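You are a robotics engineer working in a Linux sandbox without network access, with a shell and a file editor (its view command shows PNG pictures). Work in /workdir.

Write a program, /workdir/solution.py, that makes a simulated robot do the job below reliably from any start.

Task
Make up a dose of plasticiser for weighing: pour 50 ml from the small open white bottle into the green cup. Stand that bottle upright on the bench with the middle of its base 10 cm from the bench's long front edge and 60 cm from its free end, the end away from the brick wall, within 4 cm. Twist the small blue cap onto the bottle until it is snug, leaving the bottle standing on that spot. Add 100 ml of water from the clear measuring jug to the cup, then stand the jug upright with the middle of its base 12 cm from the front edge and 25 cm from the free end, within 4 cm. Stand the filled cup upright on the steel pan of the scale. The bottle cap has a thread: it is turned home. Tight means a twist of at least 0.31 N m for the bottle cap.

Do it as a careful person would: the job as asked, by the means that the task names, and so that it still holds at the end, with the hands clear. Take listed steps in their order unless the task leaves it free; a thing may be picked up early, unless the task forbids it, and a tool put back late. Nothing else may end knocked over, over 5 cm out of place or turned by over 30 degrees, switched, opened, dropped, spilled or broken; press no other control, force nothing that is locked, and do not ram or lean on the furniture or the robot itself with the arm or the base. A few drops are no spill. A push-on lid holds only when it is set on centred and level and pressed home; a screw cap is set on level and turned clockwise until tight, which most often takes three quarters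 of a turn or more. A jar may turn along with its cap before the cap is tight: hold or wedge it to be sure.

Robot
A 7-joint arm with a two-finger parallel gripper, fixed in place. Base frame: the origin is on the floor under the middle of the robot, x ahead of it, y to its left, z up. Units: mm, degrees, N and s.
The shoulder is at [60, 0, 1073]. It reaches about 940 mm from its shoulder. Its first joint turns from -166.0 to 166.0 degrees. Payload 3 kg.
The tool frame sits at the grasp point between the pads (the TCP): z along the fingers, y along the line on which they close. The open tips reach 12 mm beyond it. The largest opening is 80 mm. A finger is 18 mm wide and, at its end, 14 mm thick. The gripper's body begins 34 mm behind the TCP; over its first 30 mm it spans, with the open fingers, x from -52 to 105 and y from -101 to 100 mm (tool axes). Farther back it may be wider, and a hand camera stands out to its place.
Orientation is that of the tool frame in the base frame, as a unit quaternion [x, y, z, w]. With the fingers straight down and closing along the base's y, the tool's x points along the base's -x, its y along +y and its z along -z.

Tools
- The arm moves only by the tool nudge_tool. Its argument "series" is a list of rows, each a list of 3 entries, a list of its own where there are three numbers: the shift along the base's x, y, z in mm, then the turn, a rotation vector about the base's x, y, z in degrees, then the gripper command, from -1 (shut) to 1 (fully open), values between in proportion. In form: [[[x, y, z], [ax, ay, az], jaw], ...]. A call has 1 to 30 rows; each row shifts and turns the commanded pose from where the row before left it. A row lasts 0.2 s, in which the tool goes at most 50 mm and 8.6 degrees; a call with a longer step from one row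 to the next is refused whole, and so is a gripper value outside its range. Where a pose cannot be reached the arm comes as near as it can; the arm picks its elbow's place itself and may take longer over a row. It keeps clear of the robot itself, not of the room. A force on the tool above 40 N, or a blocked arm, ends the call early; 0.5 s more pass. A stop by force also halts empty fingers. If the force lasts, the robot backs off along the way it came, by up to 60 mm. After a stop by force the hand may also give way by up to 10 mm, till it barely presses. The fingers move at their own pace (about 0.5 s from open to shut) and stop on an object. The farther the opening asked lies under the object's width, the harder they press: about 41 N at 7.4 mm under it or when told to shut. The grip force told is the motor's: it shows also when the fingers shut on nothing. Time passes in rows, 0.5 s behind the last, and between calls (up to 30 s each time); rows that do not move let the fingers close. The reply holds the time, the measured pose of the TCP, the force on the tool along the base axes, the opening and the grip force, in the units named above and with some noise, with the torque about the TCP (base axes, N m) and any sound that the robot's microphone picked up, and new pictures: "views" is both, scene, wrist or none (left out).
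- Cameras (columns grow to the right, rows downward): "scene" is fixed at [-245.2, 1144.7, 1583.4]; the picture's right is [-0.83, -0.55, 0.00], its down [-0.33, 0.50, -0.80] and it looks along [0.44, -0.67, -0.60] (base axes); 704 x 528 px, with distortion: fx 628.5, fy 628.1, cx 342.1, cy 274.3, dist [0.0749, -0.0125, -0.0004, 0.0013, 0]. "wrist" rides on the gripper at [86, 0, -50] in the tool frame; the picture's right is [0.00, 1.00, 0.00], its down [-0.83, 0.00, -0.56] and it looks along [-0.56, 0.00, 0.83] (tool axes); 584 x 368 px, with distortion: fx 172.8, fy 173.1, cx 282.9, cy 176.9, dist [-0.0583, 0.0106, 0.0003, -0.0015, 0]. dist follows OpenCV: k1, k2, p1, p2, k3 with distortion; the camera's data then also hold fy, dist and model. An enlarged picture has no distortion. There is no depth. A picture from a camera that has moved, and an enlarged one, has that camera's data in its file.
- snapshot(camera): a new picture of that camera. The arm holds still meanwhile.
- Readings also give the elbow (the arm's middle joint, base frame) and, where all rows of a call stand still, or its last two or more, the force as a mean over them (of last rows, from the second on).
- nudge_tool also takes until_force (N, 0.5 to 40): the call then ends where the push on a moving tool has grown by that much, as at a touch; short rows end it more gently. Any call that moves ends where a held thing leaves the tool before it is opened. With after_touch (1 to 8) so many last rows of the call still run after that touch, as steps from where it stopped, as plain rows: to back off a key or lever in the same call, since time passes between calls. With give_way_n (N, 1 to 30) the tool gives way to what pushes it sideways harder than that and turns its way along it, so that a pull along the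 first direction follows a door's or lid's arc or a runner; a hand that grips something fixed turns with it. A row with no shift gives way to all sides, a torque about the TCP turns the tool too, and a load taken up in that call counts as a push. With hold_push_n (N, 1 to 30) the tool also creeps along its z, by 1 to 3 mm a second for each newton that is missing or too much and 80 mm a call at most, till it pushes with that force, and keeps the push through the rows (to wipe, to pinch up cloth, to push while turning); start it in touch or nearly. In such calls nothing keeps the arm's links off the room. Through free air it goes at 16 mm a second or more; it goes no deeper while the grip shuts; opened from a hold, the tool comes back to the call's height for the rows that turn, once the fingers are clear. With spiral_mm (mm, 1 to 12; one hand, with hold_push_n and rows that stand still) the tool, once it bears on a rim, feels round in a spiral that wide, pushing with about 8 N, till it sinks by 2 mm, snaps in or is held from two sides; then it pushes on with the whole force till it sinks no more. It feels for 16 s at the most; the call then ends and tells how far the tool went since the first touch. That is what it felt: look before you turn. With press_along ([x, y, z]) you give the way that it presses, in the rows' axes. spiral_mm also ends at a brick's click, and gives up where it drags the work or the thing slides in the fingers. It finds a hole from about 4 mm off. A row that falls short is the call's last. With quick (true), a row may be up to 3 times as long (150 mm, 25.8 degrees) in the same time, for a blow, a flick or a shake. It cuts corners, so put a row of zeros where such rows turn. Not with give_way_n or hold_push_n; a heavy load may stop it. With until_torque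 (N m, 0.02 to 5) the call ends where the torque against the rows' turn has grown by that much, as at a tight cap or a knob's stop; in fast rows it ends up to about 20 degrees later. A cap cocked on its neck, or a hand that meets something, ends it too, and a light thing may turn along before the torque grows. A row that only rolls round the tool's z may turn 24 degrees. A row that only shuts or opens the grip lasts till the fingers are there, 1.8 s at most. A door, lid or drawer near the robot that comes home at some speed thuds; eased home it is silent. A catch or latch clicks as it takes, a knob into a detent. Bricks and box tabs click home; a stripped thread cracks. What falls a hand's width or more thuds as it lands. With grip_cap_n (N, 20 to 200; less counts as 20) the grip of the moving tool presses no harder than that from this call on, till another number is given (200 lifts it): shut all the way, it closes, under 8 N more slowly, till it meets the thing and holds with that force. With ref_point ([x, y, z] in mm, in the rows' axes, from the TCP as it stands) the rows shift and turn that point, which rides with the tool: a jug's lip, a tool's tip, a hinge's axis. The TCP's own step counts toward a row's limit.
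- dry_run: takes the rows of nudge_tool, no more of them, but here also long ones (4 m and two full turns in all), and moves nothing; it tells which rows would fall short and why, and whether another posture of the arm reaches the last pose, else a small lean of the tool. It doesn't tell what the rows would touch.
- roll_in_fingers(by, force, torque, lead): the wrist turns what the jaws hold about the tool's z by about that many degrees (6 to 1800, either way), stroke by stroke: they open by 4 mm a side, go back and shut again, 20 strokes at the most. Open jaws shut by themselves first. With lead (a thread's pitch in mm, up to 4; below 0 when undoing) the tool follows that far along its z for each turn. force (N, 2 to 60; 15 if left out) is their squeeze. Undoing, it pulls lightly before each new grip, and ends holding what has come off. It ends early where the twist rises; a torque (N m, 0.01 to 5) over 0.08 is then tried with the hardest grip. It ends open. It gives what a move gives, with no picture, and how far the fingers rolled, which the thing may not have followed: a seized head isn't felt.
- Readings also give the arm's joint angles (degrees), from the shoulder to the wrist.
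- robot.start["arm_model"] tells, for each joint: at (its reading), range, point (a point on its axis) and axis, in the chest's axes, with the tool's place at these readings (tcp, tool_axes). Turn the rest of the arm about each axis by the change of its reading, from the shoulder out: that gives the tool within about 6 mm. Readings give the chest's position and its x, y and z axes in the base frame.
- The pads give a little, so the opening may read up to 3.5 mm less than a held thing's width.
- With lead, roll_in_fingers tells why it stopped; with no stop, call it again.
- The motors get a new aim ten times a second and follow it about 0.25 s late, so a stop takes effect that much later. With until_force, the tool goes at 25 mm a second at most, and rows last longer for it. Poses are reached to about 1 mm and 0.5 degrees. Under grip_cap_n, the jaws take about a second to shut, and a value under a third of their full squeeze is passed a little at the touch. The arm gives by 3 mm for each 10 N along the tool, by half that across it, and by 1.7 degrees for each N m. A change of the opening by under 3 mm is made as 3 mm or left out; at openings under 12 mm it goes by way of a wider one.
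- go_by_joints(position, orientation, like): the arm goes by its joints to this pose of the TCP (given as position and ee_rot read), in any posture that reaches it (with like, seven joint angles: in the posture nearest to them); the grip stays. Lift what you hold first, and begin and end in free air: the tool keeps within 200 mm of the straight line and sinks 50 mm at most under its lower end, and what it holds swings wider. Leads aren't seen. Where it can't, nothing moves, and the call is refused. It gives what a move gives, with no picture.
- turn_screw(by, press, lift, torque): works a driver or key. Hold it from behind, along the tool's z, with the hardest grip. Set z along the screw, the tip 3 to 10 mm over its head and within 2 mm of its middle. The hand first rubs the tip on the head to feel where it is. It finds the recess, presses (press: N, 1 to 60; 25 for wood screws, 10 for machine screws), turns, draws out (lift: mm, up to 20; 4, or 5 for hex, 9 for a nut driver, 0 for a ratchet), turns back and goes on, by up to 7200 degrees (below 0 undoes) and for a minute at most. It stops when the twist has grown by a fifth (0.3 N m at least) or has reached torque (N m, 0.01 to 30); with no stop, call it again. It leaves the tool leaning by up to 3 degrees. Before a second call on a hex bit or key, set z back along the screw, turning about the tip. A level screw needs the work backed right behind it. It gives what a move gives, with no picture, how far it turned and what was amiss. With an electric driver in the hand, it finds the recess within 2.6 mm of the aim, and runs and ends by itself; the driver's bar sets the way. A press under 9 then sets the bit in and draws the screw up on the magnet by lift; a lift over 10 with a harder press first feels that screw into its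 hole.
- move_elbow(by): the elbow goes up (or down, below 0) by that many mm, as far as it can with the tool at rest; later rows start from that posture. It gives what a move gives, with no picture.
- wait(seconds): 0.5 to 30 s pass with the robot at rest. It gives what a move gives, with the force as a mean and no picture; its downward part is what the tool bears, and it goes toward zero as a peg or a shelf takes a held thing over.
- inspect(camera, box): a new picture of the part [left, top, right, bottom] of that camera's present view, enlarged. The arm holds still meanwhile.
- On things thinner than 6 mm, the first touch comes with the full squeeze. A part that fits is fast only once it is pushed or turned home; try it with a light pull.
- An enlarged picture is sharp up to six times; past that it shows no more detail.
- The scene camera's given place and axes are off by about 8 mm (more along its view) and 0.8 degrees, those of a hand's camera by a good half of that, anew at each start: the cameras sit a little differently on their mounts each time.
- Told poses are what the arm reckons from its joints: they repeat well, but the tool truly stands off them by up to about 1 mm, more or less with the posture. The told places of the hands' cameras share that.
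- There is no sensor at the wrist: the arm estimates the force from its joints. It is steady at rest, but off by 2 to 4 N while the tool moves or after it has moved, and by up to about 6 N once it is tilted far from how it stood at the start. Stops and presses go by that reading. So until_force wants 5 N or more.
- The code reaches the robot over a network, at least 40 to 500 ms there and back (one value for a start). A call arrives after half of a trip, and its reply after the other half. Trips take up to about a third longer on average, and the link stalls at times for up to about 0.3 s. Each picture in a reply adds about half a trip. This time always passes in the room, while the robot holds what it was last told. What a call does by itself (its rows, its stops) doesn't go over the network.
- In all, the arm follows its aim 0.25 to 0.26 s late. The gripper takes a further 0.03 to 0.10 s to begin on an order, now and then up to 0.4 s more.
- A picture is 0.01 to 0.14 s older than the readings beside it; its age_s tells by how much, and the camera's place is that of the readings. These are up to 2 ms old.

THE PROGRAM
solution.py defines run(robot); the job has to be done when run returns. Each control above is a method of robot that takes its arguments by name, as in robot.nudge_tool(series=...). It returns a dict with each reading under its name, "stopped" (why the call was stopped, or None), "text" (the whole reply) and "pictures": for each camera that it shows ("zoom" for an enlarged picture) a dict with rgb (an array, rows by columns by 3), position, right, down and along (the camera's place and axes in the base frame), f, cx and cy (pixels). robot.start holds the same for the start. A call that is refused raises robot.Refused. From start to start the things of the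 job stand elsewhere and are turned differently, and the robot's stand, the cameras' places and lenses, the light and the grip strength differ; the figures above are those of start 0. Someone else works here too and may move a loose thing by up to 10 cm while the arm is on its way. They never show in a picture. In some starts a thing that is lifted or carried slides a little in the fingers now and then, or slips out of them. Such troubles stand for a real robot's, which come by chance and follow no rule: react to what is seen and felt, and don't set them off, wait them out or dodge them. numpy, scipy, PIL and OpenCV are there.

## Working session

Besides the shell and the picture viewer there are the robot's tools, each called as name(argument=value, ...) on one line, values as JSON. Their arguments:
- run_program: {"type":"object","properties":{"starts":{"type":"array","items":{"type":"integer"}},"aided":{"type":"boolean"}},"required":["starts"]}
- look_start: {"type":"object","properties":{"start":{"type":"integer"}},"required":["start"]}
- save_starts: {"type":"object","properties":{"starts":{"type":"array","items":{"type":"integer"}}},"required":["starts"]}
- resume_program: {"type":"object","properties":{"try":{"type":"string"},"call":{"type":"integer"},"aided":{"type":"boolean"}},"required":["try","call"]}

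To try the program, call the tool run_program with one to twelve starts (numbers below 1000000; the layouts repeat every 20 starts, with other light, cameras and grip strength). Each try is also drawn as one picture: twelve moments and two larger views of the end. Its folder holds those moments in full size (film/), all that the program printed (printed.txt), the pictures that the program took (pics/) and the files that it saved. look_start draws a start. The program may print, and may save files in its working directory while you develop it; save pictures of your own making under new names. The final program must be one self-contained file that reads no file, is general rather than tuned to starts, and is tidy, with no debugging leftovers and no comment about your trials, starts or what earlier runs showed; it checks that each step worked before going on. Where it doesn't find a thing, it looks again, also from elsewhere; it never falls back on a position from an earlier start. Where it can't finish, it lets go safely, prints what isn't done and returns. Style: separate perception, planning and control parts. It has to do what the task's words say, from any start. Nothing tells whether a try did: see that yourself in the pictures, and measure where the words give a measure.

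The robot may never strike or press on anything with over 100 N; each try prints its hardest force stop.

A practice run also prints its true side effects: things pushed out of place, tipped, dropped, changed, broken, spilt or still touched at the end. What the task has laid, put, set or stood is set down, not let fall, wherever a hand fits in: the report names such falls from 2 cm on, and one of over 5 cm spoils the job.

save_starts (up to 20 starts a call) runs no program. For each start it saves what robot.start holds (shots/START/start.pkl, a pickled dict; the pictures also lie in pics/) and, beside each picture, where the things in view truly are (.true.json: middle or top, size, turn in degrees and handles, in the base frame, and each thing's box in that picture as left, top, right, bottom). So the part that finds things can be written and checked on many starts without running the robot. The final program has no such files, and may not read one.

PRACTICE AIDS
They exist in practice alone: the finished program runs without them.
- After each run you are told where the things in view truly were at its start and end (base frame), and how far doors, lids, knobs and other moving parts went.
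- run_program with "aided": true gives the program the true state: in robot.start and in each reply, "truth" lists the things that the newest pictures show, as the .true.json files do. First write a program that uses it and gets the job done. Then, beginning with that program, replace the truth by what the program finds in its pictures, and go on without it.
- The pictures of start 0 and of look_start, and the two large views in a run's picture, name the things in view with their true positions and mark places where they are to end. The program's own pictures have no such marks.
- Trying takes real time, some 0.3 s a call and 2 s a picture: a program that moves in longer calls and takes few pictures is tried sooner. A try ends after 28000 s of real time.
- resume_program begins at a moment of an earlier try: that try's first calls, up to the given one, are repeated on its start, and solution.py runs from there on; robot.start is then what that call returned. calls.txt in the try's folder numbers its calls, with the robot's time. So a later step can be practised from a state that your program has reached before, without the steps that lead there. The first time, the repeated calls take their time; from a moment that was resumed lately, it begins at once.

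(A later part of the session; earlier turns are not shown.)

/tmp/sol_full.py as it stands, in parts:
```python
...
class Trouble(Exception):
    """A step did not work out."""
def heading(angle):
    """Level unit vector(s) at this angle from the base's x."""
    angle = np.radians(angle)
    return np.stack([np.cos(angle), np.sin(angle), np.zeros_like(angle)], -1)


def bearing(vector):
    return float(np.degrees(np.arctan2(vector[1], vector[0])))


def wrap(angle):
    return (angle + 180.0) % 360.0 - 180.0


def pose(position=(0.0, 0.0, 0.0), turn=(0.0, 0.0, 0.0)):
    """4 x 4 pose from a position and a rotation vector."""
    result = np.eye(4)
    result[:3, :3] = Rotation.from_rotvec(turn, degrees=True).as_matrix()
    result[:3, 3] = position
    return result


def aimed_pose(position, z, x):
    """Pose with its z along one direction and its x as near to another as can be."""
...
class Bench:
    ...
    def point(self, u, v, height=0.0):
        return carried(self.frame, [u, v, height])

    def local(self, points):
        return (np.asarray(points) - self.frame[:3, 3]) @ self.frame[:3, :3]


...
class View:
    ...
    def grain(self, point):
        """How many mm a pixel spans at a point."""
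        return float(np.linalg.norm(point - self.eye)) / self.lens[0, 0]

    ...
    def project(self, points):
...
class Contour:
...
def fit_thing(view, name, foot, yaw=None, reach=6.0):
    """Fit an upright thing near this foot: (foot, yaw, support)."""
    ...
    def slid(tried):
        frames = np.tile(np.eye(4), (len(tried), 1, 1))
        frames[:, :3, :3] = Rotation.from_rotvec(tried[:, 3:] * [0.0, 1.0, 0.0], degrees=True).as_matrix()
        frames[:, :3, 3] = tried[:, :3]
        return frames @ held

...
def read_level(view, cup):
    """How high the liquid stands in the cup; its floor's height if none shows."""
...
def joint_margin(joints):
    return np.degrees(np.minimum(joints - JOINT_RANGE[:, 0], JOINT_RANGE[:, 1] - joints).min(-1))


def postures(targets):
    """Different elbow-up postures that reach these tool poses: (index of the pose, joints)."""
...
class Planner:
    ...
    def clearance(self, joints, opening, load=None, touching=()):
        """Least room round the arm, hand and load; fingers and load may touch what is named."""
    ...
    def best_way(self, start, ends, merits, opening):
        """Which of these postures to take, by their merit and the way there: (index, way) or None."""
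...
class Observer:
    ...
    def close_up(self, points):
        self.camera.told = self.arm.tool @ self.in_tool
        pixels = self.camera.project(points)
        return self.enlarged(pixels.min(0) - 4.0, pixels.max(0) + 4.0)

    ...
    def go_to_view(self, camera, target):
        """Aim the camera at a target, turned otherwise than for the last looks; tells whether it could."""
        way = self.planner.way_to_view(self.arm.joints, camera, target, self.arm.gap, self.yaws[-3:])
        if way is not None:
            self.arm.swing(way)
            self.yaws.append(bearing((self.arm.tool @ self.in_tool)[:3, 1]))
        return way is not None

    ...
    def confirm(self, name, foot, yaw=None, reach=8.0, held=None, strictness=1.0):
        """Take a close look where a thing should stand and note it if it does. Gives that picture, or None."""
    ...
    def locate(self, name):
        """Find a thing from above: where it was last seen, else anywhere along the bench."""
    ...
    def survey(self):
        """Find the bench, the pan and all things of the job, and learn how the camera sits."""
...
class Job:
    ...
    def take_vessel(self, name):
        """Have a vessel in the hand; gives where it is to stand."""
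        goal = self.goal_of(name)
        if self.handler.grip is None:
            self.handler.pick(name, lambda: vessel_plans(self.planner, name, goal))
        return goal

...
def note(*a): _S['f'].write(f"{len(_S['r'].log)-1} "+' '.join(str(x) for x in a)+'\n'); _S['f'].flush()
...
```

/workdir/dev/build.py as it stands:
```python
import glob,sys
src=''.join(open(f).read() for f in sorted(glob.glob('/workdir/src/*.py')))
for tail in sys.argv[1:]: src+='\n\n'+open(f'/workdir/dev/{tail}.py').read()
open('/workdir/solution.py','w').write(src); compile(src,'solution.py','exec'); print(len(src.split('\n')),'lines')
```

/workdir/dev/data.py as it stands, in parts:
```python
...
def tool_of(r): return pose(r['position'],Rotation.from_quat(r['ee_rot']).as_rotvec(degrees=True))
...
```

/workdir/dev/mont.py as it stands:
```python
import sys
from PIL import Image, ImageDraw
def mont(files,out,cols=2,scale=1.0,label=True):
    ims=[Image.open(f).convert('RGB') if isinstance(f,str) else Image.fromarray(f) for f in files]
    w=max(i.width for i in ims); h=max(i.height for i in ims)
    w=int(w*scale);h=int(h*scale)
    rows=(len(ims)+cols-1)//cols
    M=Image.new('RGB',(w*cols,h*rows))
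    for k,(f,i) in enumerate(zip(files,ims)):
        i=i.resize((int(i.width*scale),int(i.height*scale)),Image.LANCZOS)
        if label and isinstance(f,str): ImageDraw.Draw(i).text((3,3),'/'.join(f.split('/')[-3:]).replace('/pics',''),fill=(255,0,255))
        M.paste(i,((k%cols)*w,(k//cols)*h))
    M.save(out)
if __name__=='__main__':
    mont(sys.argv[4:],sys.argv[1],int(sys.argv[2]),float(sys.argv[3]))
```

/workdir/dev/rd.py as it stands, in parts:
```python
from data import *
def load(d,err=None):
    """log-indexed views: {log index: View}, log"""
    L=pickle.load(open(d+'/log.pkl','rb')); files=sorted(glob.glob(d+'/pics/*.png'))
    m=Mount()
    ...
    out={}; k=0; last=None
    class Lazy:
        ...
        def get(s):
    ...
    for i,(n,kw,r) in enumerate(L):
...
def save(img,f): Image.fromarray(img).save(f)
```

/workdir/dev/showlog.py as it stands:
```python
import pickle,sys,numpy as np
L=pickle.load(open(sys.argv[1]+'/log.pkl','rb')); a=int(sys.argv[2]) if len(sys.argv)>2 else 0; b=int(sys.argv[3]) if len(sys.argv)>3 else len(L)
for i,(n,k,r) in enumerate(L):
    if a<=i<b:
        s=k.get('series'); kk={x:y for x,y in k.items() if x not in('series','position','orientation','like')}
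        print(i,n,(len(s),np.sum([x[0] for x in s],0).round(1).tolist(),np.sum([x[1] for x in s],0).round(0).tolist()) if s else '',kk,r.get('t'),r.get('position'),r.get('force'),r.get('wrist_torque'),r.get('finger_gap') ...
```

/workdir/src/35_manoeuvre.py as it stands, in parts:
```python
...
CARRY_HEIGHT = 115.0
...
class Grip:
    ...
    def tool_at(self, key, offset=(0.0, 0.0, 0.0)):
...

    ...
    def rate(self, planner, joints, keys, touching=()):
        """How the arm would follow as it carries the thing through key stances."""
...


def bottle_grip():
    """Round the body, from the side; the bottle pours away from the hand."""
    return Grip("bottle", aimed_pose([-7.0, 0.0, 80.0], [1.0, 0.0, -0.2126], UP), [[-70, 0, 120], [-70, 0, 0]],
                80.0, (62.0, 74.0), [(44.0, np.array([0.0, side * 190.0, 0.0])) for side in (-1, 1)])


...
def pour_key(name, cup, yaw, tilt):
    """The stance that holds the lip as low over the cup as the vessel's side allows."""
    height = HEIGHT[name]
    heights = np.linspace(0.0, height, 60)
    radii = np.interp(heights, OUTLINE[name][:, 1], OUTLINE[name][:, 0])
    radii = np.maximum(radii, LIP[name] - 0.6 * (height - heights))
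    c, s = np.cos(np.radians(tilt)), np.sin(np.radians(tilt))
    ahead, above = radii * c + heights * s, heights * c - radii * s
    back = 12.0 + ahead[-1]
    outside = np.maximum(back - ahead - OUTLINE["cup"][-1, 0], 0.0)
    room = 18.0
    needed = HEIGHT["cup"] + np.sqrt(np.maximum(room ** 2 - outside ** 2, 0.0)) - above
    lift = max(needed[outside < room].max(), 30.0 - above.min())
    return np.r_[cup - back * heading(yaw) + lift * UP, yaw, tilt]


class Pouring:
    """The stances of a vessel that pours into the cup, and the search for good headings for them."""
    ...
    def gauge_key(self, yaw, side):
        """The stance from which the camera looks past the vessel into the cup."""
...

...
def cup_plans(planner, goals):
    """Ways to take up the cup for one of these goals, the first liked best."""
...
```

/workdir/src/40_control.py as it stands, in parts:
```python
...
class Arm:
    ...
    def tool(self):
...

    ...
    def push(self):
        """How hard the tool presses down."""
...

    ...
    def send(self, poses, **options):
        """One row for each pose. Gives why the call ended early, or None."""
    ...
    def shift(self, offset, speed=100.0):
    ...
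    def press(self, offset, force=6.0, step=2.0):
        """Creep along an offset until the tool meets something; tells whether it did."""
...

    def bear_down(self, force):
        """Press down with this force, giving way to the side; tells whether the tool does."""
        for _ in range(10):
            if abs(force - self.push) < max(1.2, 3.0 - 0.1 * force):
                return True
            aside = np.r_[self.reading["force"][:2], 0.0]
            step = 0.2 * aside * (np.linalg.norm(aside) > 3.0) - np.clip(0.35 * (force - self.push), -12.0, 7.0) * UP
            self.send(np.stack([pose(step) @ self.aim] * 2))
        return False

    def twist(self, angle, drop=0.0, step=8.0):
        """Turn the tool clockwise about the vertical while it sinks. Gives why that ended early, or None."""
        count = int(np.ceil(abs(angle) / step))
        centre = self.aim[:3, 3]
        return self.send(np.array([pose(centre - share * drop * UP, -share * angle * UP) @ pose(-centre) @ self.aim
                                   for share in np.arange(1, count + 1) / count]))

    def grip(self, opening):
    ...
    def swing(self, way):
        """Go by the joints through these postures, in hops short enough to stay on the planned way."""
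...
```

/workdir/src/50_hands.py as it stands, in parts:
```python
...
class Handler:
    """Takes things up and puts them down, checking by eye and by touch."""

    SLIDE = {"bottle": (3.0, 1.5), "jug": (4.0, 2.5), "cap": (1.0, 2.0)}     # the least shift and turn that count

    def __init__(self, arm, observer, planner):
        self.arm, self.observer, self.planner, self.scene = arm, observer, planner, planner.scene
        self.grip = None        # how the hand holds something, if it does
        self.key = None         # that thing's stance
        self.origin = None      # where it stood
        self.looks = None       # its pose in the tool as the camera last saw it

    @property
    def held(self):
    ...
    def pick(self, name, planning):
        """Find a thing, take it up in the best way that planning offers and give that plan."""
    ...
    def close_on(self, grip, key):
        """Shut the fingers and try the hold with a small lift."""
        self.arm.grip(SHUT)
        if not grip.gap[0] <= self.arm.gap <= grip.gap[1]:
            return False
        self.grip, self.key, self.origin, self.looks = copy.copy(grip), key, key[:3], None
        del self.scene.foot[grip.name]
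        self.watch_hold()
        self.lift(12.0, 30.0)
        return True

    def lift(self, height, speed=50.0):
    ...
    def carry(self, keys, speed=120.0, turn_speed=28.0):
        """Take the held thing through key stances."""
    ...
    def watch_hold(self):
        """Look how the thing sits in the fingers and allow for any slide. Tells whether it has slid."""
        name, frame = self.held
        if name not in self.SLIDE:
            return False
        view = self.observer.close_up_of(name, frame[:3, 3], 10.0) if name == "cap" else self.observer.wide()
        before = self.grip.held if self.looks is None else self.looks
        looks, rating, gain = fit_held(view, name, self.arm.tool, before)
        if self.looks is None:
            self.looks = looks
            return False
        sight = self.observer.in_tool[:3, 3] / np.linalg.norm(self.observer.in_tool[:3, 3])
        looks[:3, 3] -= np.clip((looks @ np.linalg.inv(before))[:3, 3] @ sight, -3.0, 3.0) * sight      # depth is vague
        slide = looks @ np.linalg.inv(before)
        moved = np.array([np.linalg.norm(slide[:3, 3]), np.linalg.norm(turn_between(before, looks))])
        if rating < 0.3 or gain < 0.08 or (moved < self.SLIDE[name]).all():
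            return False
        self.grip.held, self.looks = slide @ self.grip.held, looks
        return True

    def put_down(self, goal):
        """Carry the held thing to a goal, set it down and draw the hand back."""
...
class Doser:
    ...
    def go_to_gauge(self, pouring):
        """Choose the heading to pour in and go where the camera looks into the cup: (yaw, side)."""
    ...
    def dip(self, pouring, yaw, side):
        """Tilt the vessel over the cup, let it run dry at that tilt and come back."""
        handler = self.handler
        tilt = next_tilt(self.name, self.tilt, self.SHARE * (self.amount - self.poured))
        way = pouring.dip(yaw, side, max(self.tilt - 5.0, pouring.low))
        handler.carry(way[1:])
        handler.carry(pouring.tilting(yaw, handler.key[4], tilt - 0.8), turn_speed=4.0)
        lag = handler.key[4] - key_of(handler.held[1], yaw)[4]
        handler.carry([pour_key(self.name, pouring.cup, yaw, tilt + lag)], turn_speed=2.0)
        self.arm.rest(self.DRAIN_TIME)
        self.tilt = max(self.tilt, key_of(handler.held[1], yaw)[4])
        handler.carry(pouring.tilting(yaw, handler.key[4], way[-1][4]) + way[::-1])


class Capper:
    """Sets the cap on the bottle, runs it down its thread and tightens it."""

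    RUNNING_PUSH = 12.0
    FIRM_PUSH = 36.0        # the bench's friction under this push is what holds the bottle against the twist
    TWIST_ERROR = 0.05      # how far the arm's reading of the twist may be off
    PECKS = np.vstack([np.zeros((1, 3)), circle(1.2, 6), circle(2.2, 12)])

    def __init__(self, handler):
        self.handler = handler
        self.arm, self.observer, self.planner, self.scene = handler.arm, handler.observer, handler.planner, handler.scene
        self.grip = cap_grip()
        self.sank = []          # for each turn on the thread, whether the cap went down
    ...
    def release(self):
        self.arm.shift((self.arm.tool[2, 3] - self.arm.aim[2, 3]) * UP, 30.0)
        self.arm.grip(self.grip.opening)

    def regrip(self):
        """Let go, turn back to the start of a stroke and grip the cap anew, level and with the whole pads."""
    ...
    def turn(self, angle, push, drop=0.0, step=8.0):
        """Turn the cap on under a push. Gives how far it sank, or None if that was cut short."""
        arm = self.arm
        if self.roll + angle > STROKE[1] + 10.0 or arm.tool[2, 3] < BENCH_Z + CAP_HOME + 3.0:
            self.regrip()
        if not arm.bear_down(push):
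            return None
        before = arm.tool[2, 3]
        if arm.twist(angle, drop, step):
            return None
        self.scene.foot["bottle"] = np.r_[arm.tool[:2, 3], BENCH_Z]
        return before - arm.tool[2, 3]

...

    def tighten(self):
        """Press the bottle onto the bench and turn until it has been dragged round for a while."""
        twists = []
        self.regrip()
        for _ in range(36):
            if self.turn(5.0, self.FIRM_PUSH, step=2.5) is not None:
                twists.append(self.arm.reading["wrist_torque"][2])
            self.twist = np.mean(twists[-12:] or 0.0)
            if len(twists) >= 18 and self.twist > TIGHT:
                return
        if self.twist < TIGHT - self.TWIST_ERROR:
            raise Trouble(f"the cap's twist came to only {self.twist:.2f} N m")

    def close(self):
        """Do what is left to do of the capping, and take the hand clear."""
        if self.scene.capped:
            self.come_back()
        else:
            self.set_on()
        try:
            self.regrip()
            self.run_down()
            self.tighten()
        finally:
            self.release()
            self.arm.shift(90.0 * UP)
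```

resume_program(try="019_start21", call=180, aided=true)

```text
start 21: the program ran to its end; ended at 641 s after 162 calls; force stops 0; side effects: admix bottle/cap is still touched; picture: runs/021_start21/film.png
truly, at the start (base frame, mm): plasticiser bottle middle [594.0, 405.0, 932.0], turned 170.0 degrees; mixing cup middle [307.0, 422.0, 893.0], turned -81.0 degrees; front of the bench top [750.0, 390.0, 850.0], turned 0.0 degrees; measuring jug middle [89.0, 440.0, 922.0], turned -15.0 degrees; bench scale pan top [190.0, 842.0, 955.0], turned 0.0 degrees; scrubbing brush middle [147.0, 582.0, 892.0], turned 2.0 degrees; masonry sponge middle [320.0, 582.0, 873.0]; bench scale tare button middle [250.0, 678.0, 914.0], slid to -0.0 (shut 0.0, open 2.0); mortar dropping middle [450.0, 582.0, 861.0], turned 100.0 degrees; bench scale middle [190.0, 822.0, 1060.0], turned 0.0 degrees
truly, at the end (base frame, mm): plasticiser bottle middle [462.0, 365.0, 933.0], turned -32.0 degrees; mixing cup middle [307.0, 422.0, 893.0], turned -81.0 degrees; front of the bench top [750.0, 390.0, 850.0], turned 0.0 degrees; measuring jug middle [89.0, 440.0, 922.0], turned -15.0 degrees; bottle cap middle [462.0, 365.0, 1010.0], turned -30.0 degrees; mortar dropping middle [450.0, 582.0, 861.0], turned 100.0 degrees; masonry sponge middle [320.0, 582.0, 873.0]; half brick middle [570.0, 617.0, 878.0], turned 8.0 degrees; bench scale tare button middle [250.0, 678.0, 914.0], slid to -0.0 (shut 0.0, open 2.0); scrubbing brush middle [147.0, 582.0, 892.0], turned 2.0 degrees; face brick middle [760.0, 627.0, 878.0], turned -4.0 degrees
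truly, parts that move: bench scale tare button slides from 0 (shut) to 2 (open) mm: -0 at the start, -0 to -0 on the way, -0 at the end
start 14.0
12 [0.2, -0.6, 12.4] [1.9, 0.2, 12.2] 0.18 13.0 -134.2 None
20 [-0.1, -1.0, 20.2] [-0.8, -1.0, 19.1] 0.13 10.0 -118.1 None
28 [-1.4, -0.2, 28.1] [1.7, -1.1, 26.3] 0.33 7.0 -102.1 None
33 [1.5, 0.2, 32.1] [0.4, -3.6, 36.4] 0.57 3.0 -86.5 None
36 [0.9, -1.2, 36.0] [-1.3, -1.5, 35.5] 0.35 4.0 -70.6 None
until 0.25 35.8 0.7 -0.02 stopped in row 3: the torque grew by the amount asked; the commanded pose is now the measured one 4.0
until 0.3 36.2 0.5 0.02 stopped in row 3: the torque grew by the amount asked; the commanded pose is now the measured one 3.0
until 0.35 35.8 0.7 0.13 stopped in row 3: the torque grew by the amount asked; the commanded pose is now the measured one 3.0
until 0.4 35.6 2.5 0.21 stopped in row 4: the torque grew by the amount asked; the commanded pose is now the measured one 4.0
until 0.45 36.0 5.3 0.22 stopped in row 8: the torque grew by the amount asked; the commanded pose is now the measured one 3.0
fast [-0.5, 0.2, 36.2] None 3.0 -13.0
38 [-1.3, -0.5, 38.1] None 1.0 -2.7
air until 0.03 0.6 stopped in row 3: the torque g
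air until 0.06 2.8 stopped in row 5: the torque g
air until 0.1 4.2 stopped in row 5: the torque g
air until 0.15 8.3 stopped in row 9: the torque g
```

```bash
cd /workdir && python3 dev/showlog.py runs/019_start26 322 328 | cut -c1-170;  python3 dev/showlog.py runs/019_start26 356 375 | cut -c1-170; python3 - <<'EOF'
import sys; sys.path.insert(0,'/workdir/dev')
from rd import *
L=pickle.load(open('runs/019_start26/log.pkl','rb'))
for i in (250,295,297,326,340,356,367,368,369,370):
    T=tool_of(L[i][2]); print(i,np.degrees(T[:2,2]).round(1),round(bearing(T[:3,1])),L[i][2]['finger_gap'])
EOF
```

```text
322 nudge_tool (2, [0.0, 0.0, -7.0], [0.0, 0.0, 0.0]) {} 603.6 [353.3, 310.6, 1011.7] [-3.6, -3.3, 30.5] [-0.24, 0.3, -0.03] 36.8 
323 nudge_tool (2, [-0.7, -0.7, -1.9], [0.0, 0.0, 0.0]) {} 604.6 [353.2, 311.0, 1011.3] [-1.7, -2.8, 34.1] [-0.24, 0.24, -0.03] 36.8 
324 nudge_tool (2, [-0.3, -0.6, -0.7], [0.0, 0.0, 0.0]) {} 605.6 [353.2, 311.0, 1011.2] [-1.4, -2.7, 34.0] [-0.21, 0.23, -0.03] 36.8 
325 nudge_tool (2, [-0.3, -0.5, -0.7], [0.0, 0.0, 0.0]) {} 606.5 [353.2, 310.9, 1011.2] [-0.9, 0.0, 35.5] [-0.18, 0.2, -0.04] 36.8 
326 nudge_tool (2, [0.0, 0.0, 0.0], [0.0, 0.0, -5.0]) {} 607.5 [353.6, 311.5, 1011.1] [0.7, -1.7, 36.3] [-0.32, 0.13, 0.38] 36.8 
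327 nudge_tool (2, [0.0, 0.0, 0.0], [0.0, 0.0, -5.0]) {} 608.5 [353.7, 311.6, 1010.8] [3.6, -2.2, 35.5] [-0.32, 0.23, 0.31] 36.8 
356 nudge_tool (2, [0.0, 0.0, 0.0], [0.0, 0.0, -5.0]) {} 637.8 [354.6, 312.2, 1009.1] [3.3, -0.3, 36.2] [-0.22, -0.26, 0.27] 36.8 
357 nudge_tool (2, [0.0, 0.0, 0.0], [0.0, 0.0, -5.0]) {} 638.9 [355.1, 312.0, 1009.1] [2.9, 0.6, 37.7] [-0.33, -0.39, 0.18] 36.8 
358 nudge_tool (2, [0.0, 0.0, 0.6], [0.0, 0.0, 0.0]) {} 639.9 [355.1, 311.9, 1009.1] [3.1, 1.1, 37.2] [-0.34, -0.4, 0.13] 36.8 
359 nudge_tool (2, [0.6, 0.2, 0.4], [0.0, 0.0, 0.0]) {} 640.9 [355.2, 311.9, 1009.1] [1.2, 1.7, 35.3] [-0.31, -0.41, 0.08] 36.8 
360 nudge_tool (2, [0.0, 0.0, 0.0], [0.0, 0.0, -5.0]) {} 641.9 [355.5, 311.6, 1009.1] [4.3, 0.4, 34.4] [-0.36, -0.27, 0.28] 36.8 
361 nudge_tool (2, [0.9, 0.1, -0.6], [0.0, 0.0, 0.0]) {} 642.9 [355.6, 311.4, 1009.1] [1.2, -1.0, 37.9] [-0.37, -0.18, 0.18] 36.8 
362 nudge_tool (2, [0.0, 0.0, 0.7], [0.0, 0.0, 0.0]) {} 643.9 [355.6, 311.3, 1009.1] [2.0, 1.5, 35.1] [-0.33, -0.19, 0.12] 36.8 
363 nudge_tool (2, [0.0, 0.0, 0.0], [0.0, 0.0, -5.0]) {} 644.9 [356.4, 311.4, 1009.0] [2.7, 1.6, 32.5] [-0.63, -0.34, 0.35] 36.8 
364 nudge_tool (2, [0.5, 0.3, -1.2], [0.0, 0.0, 0.0]) {} 645.8 [356.5, 311.6, 1009.0] [0.4, -1.4, 35.6] [-0.59, -0.3, 0.28] 36.8 
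365 nudge_tool (2, [0.0, 0.0, 0.0], [0.0, 0.0, -5.0]) {} 646.8 [357.0, 312.1, 1009.1] [4.4, 1.0, 36.6] [-0.65, -0.23, 0.37] 36.8 
366 nudge_tool (2, [0.0, 0.0, 0.0], [0.0, 0.0, -5.0]) {} 647.8 [357.1, 311.5, 1009.2] [4.6, -0.2, 35.5] [-0.71, -0.2, 0.41] 36.8 
367 nudge_tool (2, [0.0, 0.0, 0.0], [0.0, 0.0, -5.0]) {} 648.8 [356.6, 311.8, 1009.2] [3.6, -0.6, 36.4] [-0.6, -0.27, 0.37] 36.8 
368 nudge_tool (2, [0.0, 0.0, 0.0], [0.0, 0.0, -5.0]) {} 649.8 [357.1, 311.7, 1009.1] [3.4, 0.6, 39.0] [-0.56, -0.17, 0.35] 36.8 
369 nudge_tool (6, [0.0, 0.0, 18.2], [0.0, 0.0, 0.0]) {} 651.6 [353.7, 309.6, 1010.0] [1.0, -1.0, 2.8] [-0.09, -0.05, 0.03] 36.8 
370 nudge_tool (2, [0.0, 0.0, 0.0], [0.0, 0.0, 0.0]) {} 652.8 [353.8, 309.7, 1010.5] [0.3, -0.9, 4.5] [-0.09, 0.08, -0.02] 57.6 
371 nudge_tool (7, [0.0, 0.0, 90.0], [0.0, 0.0, 0.0]) {} 654.8 [352.9, 309.1, 1099.3] [1.4, -0.3, -0.1] [0.01, 0.12, -0.07] 57.8 
372 go_by_joints  {} 656.6 [397.5, 326.0, 1130.0] [0.2, -0.8, -1.8] [-0.12, 0.28, -0.16] 57.8 
373 inspect  {'camera': 'wrist', 'box': [232, 147, 330, 214]} None None None None None 
374 snapshot  {'camera': 'wrist'} None None None None None 
250 [0.4 0.5] -71 37.4
295 [1.  0.6] 114 37.4
297 [ 0.2 -0.2] 114 58.3
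326 [1.  0.6] -78 36.8
340 [1.1 0.9] -118 36.8
356 [1.8 0. ] 172 36.8
367 [ 1.6 -0.5] 142 36.8
368 [ 1.6 -0.5] 138 36.8
369 [ 0.4 -0.3] 137 36.8
370 [ 0.1 -0.2] 137 57.6
```

```bash
cd /workdir && cat > solution.py <<'EOF'
import numpy as np
def run(robot):
    def rel(label):
        t={x['name']:x for x in robot.snapshot(camera='wrist')['truth']}
        print(label,[(t[k]['centre'],t[k]['yaw'],t[k]['tilt']) for k in ('bottle cap','plasticiser bottle') if k in t])
    def go(rows):
        r=robot.nudge_tool(series=rows); print('  ',r['position'],r['force'],r['finger_gap'])
    rel('0')
    go([[[0,0,18.2/6],[0,0,0],-1]]*6); rel('unloaded')
    go([[[0,0,0],[0,0,0],0.45]]*2); rel('open')
    go([[[0,0,90/7],[0,0,0],0.45]]*7); rel('up')
EOF
```

```text
(no output)
```

resume_program(try="019_start26", call=368, aided=true)

```text
start 26: the program ran to its end; ended at 655 s after 7 calls; force stops 1, the hardest at 45 N; side effects: none; picture: runs/022_start26/film.png
truly, at the start (base frame, mm): plasticiser bottle middle [484.0, 329.0, 932.0], turned -120.0 degrees; mixing cup middle [230.0, 340.0, 893.0], turned 0.0 degrees; front of the bench top [650.0, 340.0, 850.0], turned 0.0 degrees; measuring jug middle [85.0, 340.0, 922.0], turned 0.0 degrees; bench scale pan top [90.0, 780.0, 955.0], turned 0.0 degrees; mortar dropping middle [350.0, 520.0, 861.0], turned 100.0 degrees; bottle cap middle [600.0, 330.0, 858.0], turned 0.0 degrees; half brick middle [470.0, 555.0, 878.0], turned 8.0 degrees; masonry sponge middle [220.0, 520.0, 873.0]
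truly, at the end (base frame, mm): plasticiser bottle middle [364.0, 298.0, 932.0], turned 29.0 degrees; mixing cup middle [215.0, 343.0, 893.0], turned 5.0 degrees; front of the bench top [650.0, 340.0, 850.0], turned 0.0 degrees; measuring jug middle [78.0, 340.0, 922.0], turned 0.0 degrees; bench scale pan top [90.0, 780.0, 955.0], turned 0.0 degrees; bottle cap middle [364.0, 298.0, 1010.0], turned 47.0 degrees; mortar dropping middle [350.0, 520.0, 861.0], turned 100.0 degrees; masonry sponge middle [220.0, 520.0, 873.0]; half brick middle [470.0, 555.0, 878.0], turned 8.0 degrees; bench scale tare button middle [150.0, 616.0, 914.0], slid to -0.0 (shut 0.0, open 2.0); scrubbing brush middle [47.0, 520.0, 892.0], turned 2.0 degrees
truly, parts that move: bench scale tare button slides from 0 (shut) to 2 (open) mm: -0 at the start, -0 to -0 on the way, -0 at the end; power isolator turns from -90 (shut) to 0 (open) degrees: 0 at the start, 0 to 0 on the way, 0 at the end; belt direction switch turns from -40 (shut) to 40 (open) degrees: 40 at the start, 40 to 40 on the way, 40 at the end; mortar pump slides from 0 (shut) to 35 (open) mm: -0 at the start, -0 to -0 on the way, -0 at the end; start button slides from 0 (shut) to 5 (open) mm: -0 at the start, -0 to -0 on the way, -0 at the end; stop button slides from 0 (shut) to 5 (open) mm: -0 at the start, -0 to -0 on the way, -0 at the end; belt speed dial turns from -60 (shut) to 60 (open) degrees: 0 at the start, 0 to 0 on the way, 0 at the end; agitator switch turns from -40 (shut) to 40 (open) degrees: -40 at the start, -40 to -40 on the way, -40 at the end
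0 [([357.0, 312.0, 1010.0], 49.0, 0), ([357.0, 312.0, 932.0], 31.0, 0)]
   [353.9, 309.4, 1009.8] [2.5, -0.4, 2.2] 36.8
unloaded [([354.0, 309.0, 1011.0], 49.0, 1), ([353.0, 310.0, 933.0], 31.0, 1)]
   [353.8, 309.5, 1010.2] [1.2, 0.1, 3.8] 57.6
open [([361.0, 303.0, 1012.0], 49.0, 5), ([357.0, 307.0, 935.0], 31.0, 5)]
   [353.1, 309.1, 1099.0] [-0.5, 0.7, 0.3] 57.8
up [([364.0, 298.0, 1010.0], 47.0, 0), ([364.0, 298.0, 932.0], 29.0, 0)]
```

```bash
cd /workdir && cat > /tmp/k.py <<'EOF'
import sys; sys.path.insert(0,'/workdir/dev')
from rd import *
d='runs/019_start21'
V,L,m=load(d,np.load(d+'/mount.npy'))
ims=[]
for i in (52,87,108,236,292)+tuple(k for k in V if 303<k<316 and L[k][0]=='inspect'):
    v=V[i].get(); t=[x for x in L[i][2]['truth'] if x['name']=='mixing cup'][0]
    foot=np.r_[t['centre'][:2],850.]; f,_,r=fit_thing(v,'cup',foot,reach=6)
    off=v.eye-f
    print(i,(f-foot).round(1),round(r,2),'eye',np.hypot(*off[:2]).round(),off[2].round(),round(v.grain(f),2),round(read_level(v,f),2))
    c=v.project(f+50*UP).astype(int); h=int(62/v.grain(f+85*UP)*1.1)
    im=cv2.getRectSubPix(v.rgb,(2*h,2*h),tuple(map(float,c))); im=cv2.resize(im,(400,400),interpolation=cv2.INTER_CUBIC)
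    im=np.clip(im.astype(float)*1.6,0,255).astype(np.uint8); cv2.putText(im,str(i),(4,14),0,0.5,(255,255,0),1); ims.append(im)
while len(ims)%4: ims.append(0*ims[0])
save(np.vstack([np.hstack(ims[k:k+4]) for k in range(0,len(ims),4)]),'/tmp/h.png')
EOF
python3 /tmp/k.py
```

```text
52 [-0.4 -0.1  0. ] 0.78 eye 195.0 325.0 0.62 4.5
87 [-0.6 -0.2  0. ] 0.79 eye 194.0 324.0 0.62 8.6
108 [-0.5 -0.1  0. ] 0.78 eye 193.0 324.0 0.63 16.9
236 [1.6 0.3 0. ] 0.82 eye 146.0 328.0 0.76 16.4
292 [1.4 0.1 0. ] 0.82 eye 147.0 329.0 0.75 36.1
306 [0.  0.6 0. ] 0.88 eye 4.0 364.0 0.52 4.5
311 [-0.7 -0.4  0. ] 0.78 eye 129.0 212.0 0.56 36.0
313 [-0.7 -0.5  0. ] 0.77 eye 102.0 149.0 0.56 36.2
```

View /tmp/h.png

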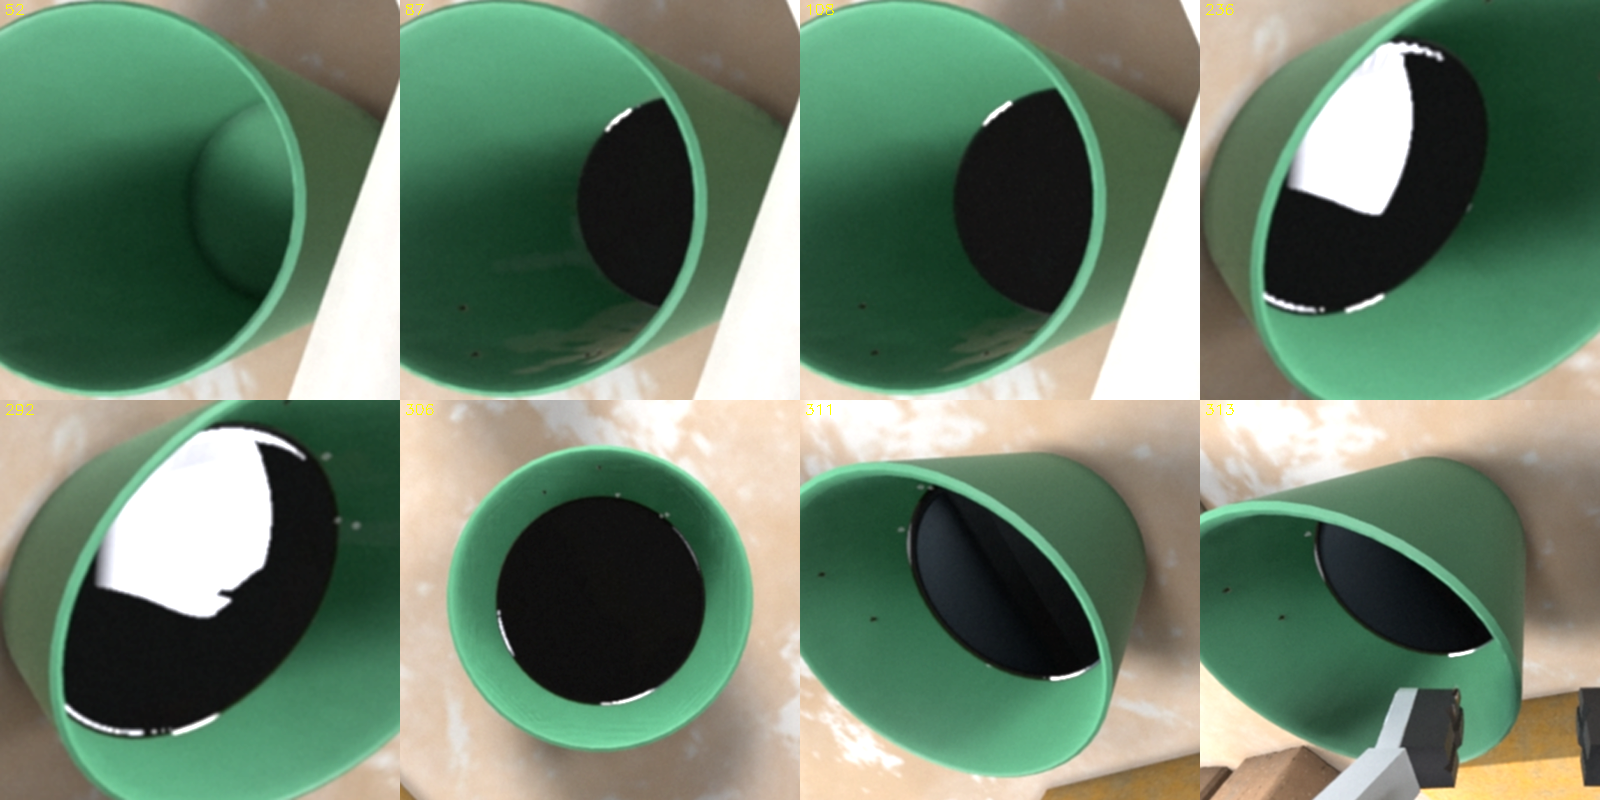

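```bash
cd /workdir && python3 - <<'EOF'
def sub(p,a,b):
    s=open(p).read(); assert s.count(a)==1,(p,a,s.count(a)); open(p,'w').write(s.replace(a,b))
p='src/40_control.py'; s=open(p).read()
a=s.index('    def bear_down'); b=s.index('    def twist')
s=s[:a]+'''    def bear_down(self, force, slack=2.0):
        """Press down with this force, giving way to the side; tells whether the tool does."""
        for _ in range(10):
            if abs(force - self.push) < slack:
                return True
            aside = np.r_[self.reading["force"][:2], 0.0]
            step = 0.15 * aside * (np.linalg.norm(aside) > 2.5) - np.clip(0.37 * (force - self.push), -12.0, 7.0) * UP
            self.send(np.stack([pose(step) @ self.aim] * 5))
        return False

'''+s[b:]
open(p,'w').write(s)
p='src/50_hands.py'
sub(p,'''    FIRM_PUSH = 36.0 ''','''    FIRM_PUSH = 37.5 ''')
sub(p,'''        self.arm.shift((self.arm.tool[2, 3] - self.arm.aim[2, 3]) * UP, 30.0)
        self.arm.grip(self.grip.opening)''','''        """Take the push off, so that no finger drags the cap along, and open."""
        self.arm.shift(self.arm.tool[:3, 3] - self.arm.aim[:3, 3] + 2.5 * UP, 30.0)
        self.arm.grip(self.grip.opening)''')
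sub(p,'''        if not arm.bear_down(push):
            return None''','''        if abs(arm.push - push) > 2.5 and not arm.bear_down(push, 0.7 if push > 30.0 else 2.0):
            return None''')
s=open(p).read()
a=s.index('    def tighten'); b=s.index('    def close(self)')
s=s[:a]+'''    def mean_twist(self, push, count):
        """The twist that the arm reads as it turns the cap on in small steps under this push."""
        twists = []
        for _ in range(2 * count):
            if self.turn(4.0, push, step=2.0) is not None:
                twists.append(self.arm.reading["wrist_torque"][2])
            if len(twists) == count:
                return np.mean(twists[3:])
        raise Trouble("the push on the cap does not stay steady")

    def tighten(self):
        """Press the bottle onto the bench and turn until it has been dragged round for a while."""
        self.regrip()
        idle = self.mean_twist(0.0, 14)
        for _ in range(3):
            self.twist = max(self.twist, self.mean_twist(self.FIRM_PUSH, 18) - idle)
            if self.twist > TIGHT:
                return
        if self.twist < TIGHT - self.TWIST_ERROR:
            raise Trouble(f"the cap's twist came to only {self.twist:.2f} N m")

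'''+s[b:]
open(p,'w').write(s)
sub(p,'''    SLIDE = {"bottle": (3.0, 1.5), "jug": (4.0, 2.5), "cap": (1.0, 2.0)}     # the least shift and turn that count
''','''    SLIDE = {"bottle": (3.0, 2.0), "jug": (4.0, 2.5), "cap": (2.5, 4.0)}     # the least shift and turn that count
''')
sub(p,'''        self.looks = None       # its pose in the tool as the camera last saw it
''','''        self.looks = None       # its pose in the tool as the camera last saw it
        self.slid = np.zeros(2)     # how far it has shifted and turned in the fingers
''')
sub(p,'''        self.grip, self.key, self.origin, self.looks = copy.copy(grip), key, key[:3], None
''','''        self.grip, self.key, self.origin, self.looks, self.slid = copy.copy(grip), key, key[:3], None, np.zeros(2)
''')
sub(p,'''        looks[:3, 3] -= np.clip((looks @ np.linalg.inv(before))[:3, 3] @ sight, -3.0, 3.0) * sight      # depth is vague
        slide = looks @ np.linalg.inv(before)
''','''        slide = looks @ np.linalg.inv(before)
        slide[:3, 3] -= np.clip(slide[:3, 3] @ sight, -2.5, 2.5) * sight + [0.0, slide[1, 3], 0.0]
''')
sub(p,'''        self.grip.held, self.looks = slide @ self.grip.held, looks
''','''        self.grip.held, self.looks, self.slid = slide @ self.grip.held, slide @ before, self.slid + moved
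''')
sub(p,'''        """Look how the thing sits in the fingers and allow for any slide. Tells whether it has slid."""''',
'''        """Look how the thing sits in the fingers and allow for any slide. Tells whether it has slid.

        A shift across the pads can't be, and a small one along the line of sight can't be told.
        """''')
p='src/35_manoeuvre.py'
sub(p,'aimed_pose([-7.0, 0.0, 80.0]','aimed_pose([-6.0, 0.0, 80.0]')
sub(p,'    room = 18.0\n','    room = 26.0\n')
sub(p,'30.0 - above.min()','38.0 - above.min()')
EOF
cat > dev/tail_cal.py <<'EOF'
def dev_run(robot):
    job=Job(robot); job.observer.survey()
    h,arm,ob,sc=job.handler,job.arm,job.observer,job.scene; b=sc.bench
    u,v,_=b.local(sc.pan)
    goal=sc.pan-55*heading(b.yaw+90)
    h.put_down(h.pick("cup", lambda: cup_plans(job.planner,[goal])).goal)
    def display():
        ob.close_up(np.array([b.point(u+du,v+135,z) for du in (-110,110) for z in (270,420)])); note('DISPLAY')
    ob.go_to_view(b.point(u,330,400),b.point(u,700,300)); display()
    t=[x for x in ob.arm.robot.snapshot(camera='scene')['truth'] if 'tare' in x['name']]
    tare=np.array(t[0]['centre']) if t else b.point(u+60,v-164,64)
    print(tare,b.local(tare)-[u,v,0])
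    T=np.array([aimed_pose(tare+110*UP,-UP,heading(y)) for y in range(0,360,20)])
    i,J=postures(T); c=job.planner.best_way(arm.joints,J,np.minimum(1,np.minimum(job.planner.clearance(J,0)/25,joint_margin(J)/20)),0)
    arm.swing(c[1]); arm.grip(0); arm.shift(-80*UP); print(arm.press(-35*UP,8.0,1.5),arm.tool[:3,3]); arm.shift(100*UP)
    ob.go_to_view(b.point(u,330,400),b.point(u,700,300)); display()
    ob.locate('cup')
    spot=job.take_vessel('jug')
    d=job.dosers['jug']; pouring=Pouring(job.planner,h.grip,spot); h.lift(CARRY_HEIGHT+150)
    course=d.go_to_gauge(pouring); g=pouring.gauge_key(*course)
    best=None
    for turn in np.arange(-180,180,15):
        key=np.array([0,0,0,g[3]+turn,0.]); cam=(h.grip.tool_at(key)@WRIST_CAMERA)
        off=wrap(bearing(cam[:3,2])-b.yaw-90)
        if abs(off)<40:
            key[:3]=b.point(u,v-200,520)-cam[:3,3]
            s=h.grip.rate(job.planner,arm.joints,[[g,key]])[0][0]
            if best is None or min(s,0.5)-abs(off)/200>best[0]: best=(min(s,0.5)-abs(off)/200,key)
    print('look',best)
    def level():
        view=ob.confirm('cup',sc.foot['cup'],reach=12.0,held=h.held)
        return read_level(view,sc.foot['cup'])
    lv=level(); out=[]
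    tilt=48.0
    for k in range(75):
        tilt+=1.0 if lv<5 else 0.3
        globals()['next_tilt']=lambda *a: tilt
        d.dip(pouring,*course); lv=level()
        if lv>5:
            h.carry([best[1]]); display(); h.carry([g])
            out.append((round(d.tilt,2),round(lv,2)))
        if lv>39: break
    print(out)
EOF
python3 dev/build.py tail_log tail_cal
```

```text
2197 lines
```

run_program(starts=[6], aided=true)

```text
start 6: the program ran to its end; ended at 57 s after 35 calls; force stops 0; side effects: none; picture: runs/023_start6/film.png
truly, at the start (base frame, mm): plasticiser bottle middle [484.0, 329.0, 932.0], turned -120.0 degrees; mixing cup middle [230.0, 340.0, 893.0], turned 0.0 degrees; front of the bench top [650.0, 340.0, 850.0], turned 0.0 degrees; measuring jug middle [85.0, 340.0, 922.0], turned 0.0 degrees; bench scale pan top [90.0, 780.0, 955.0], turned 0.0 degrees; masonry sponge middle [220.0, 520.0, 873.0]; mortar dropping middle [350.0, 520.0, 861.0], turned 100.0 degrees; bench scale tare button middle [150.0, 616.0, 914.0], slid to -0.0 (shut 0.0, open 2.0); scrubbing brush middle [47.0, 520.0, 892.0], turned 2.0 degrees; half brick middle [470.0, 555.0, 878.0], turned 8.0 degrees
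truly, at the end (base frame, mm): plasticiser bottle middle [484.0, 329.0, 932.0], turned -120.0 degrees; mixing cup middle [230.0, 340.0, 893.0], turned 0.0 degrees; front of the bench top [650.0, 340.0, 850.0], turned 0.0 degrees; measuring jug middle [85.0, 340.0, 922.0], turned 0.0 degrees; bench scale pan top [90.0, 780.0, 955.0], turned 0.0 degrees
truly, parts that move: bench scale tare button slides from 0 (shut) to 2 (open) mm: -0 at the start, -0 to -0 on the way, -0 at the end
Traceback (most recent call last):
  File "solution.py", line 2147, in run
    try: _G.get('dev_run',_run)(robot)
         ~~~~~~~~~~~~~~~~~~~~~~^^^^^^^
  File "solution.py", line 2155, in dev_run
    job=Job(robot); job.observer.survey()
                    ~~~~~~~~~~~~~~~~~~~^^
  File "solution.py", line 1549, in survey
    self.find_cup()
    ~~~~~~~~~~~~~^^
  File "solution.py", line 1513, in find_cup
    raise Trouble("the cup is not to be seen")
<run_path>.Trouble: the cup is not to be seen
```

```bash
cd /workdir && python3 dev/showlog.py runs/023_start6 0 14 | cut -c1-130; ls runs/023_start6/pics/*.png | head -8; python3 dev/mont.py /tmp/h.png 3 0.9 $(ls runs/023_start6/pics/*.png | head -6)
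```

```text
0 start  {} 0.0 [264.1, 381.9, 1183.4] [0.0, 0.0, 0.0] [0.0, 0.0, 0.0] 80.0 
1 go_by_joints  {} 1.9 [285.3, 326.7, 1180.2] [-0.6, -1.3, 1.8] [0.29, 0.0, -0.12] 80.0 
2 snapshot  {'camera': 'wrist'} None None None None None 
3 inspect  {'camera': 'wrist', 'box': [242, 132, 340, 210]} None None None None None 
4 go_by_joints  {} 6.5 [237.5, 336.4, 1167.1] [0.0, -0.1, 3.1] [0.23, 0.04, -0.08] 80.0 
5 go_by_joints  {} 9.2 [193.9, 358.2, 1180.5] [-3.0, 0.3, 0.0] [0.0, -0.27, 0.02] 80.0 
6 snapshot  {'camera': 'wrist'} None None None None None 
7 inspect  {'camera': 'wrist', 'box': [240, 140, 337, 217]} None None None None None 
8 inspect  {'camera': 'wrist', 'box': [238, 137, 336, 213]} None None None None None 
9 go_by_joints  {} 14.1 [245.9, 308.7, 1252.7] [-1.6, -0.3, -0.8] [-0.14, -0.14, 0.1] 80.0 
10 go_by_joints  {} 16.3 [254.7, 336.8, 1179.9] [-0.5, -1.8, -1.3] [0.08, 0.06, 0.08] 80.0 
11 snapshot  {'camera': 'wrist'} None None None None None 
12 inspect  {'camera': 'wrist', 'box': [225, 161, 322, 238]} None None None None None 
13 inspect  {'camera': 'wrist', 'box': [224, 157, 322, 235]} None None None None None 
runs/023_start6/pics/000_scene.png
runs/023_start6/pics/000_wrist.png
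runs/023_start6/pics/002_wrist.png
runs/023_start6/pics/003_zoom.png
runs/023_start6/pics/007_wrist.png
runs/023_start6/pics/008_zoom.png
runs/023_start6/pics/009_zoom.png
runs/023_start6/pics/013_wrist.png
```

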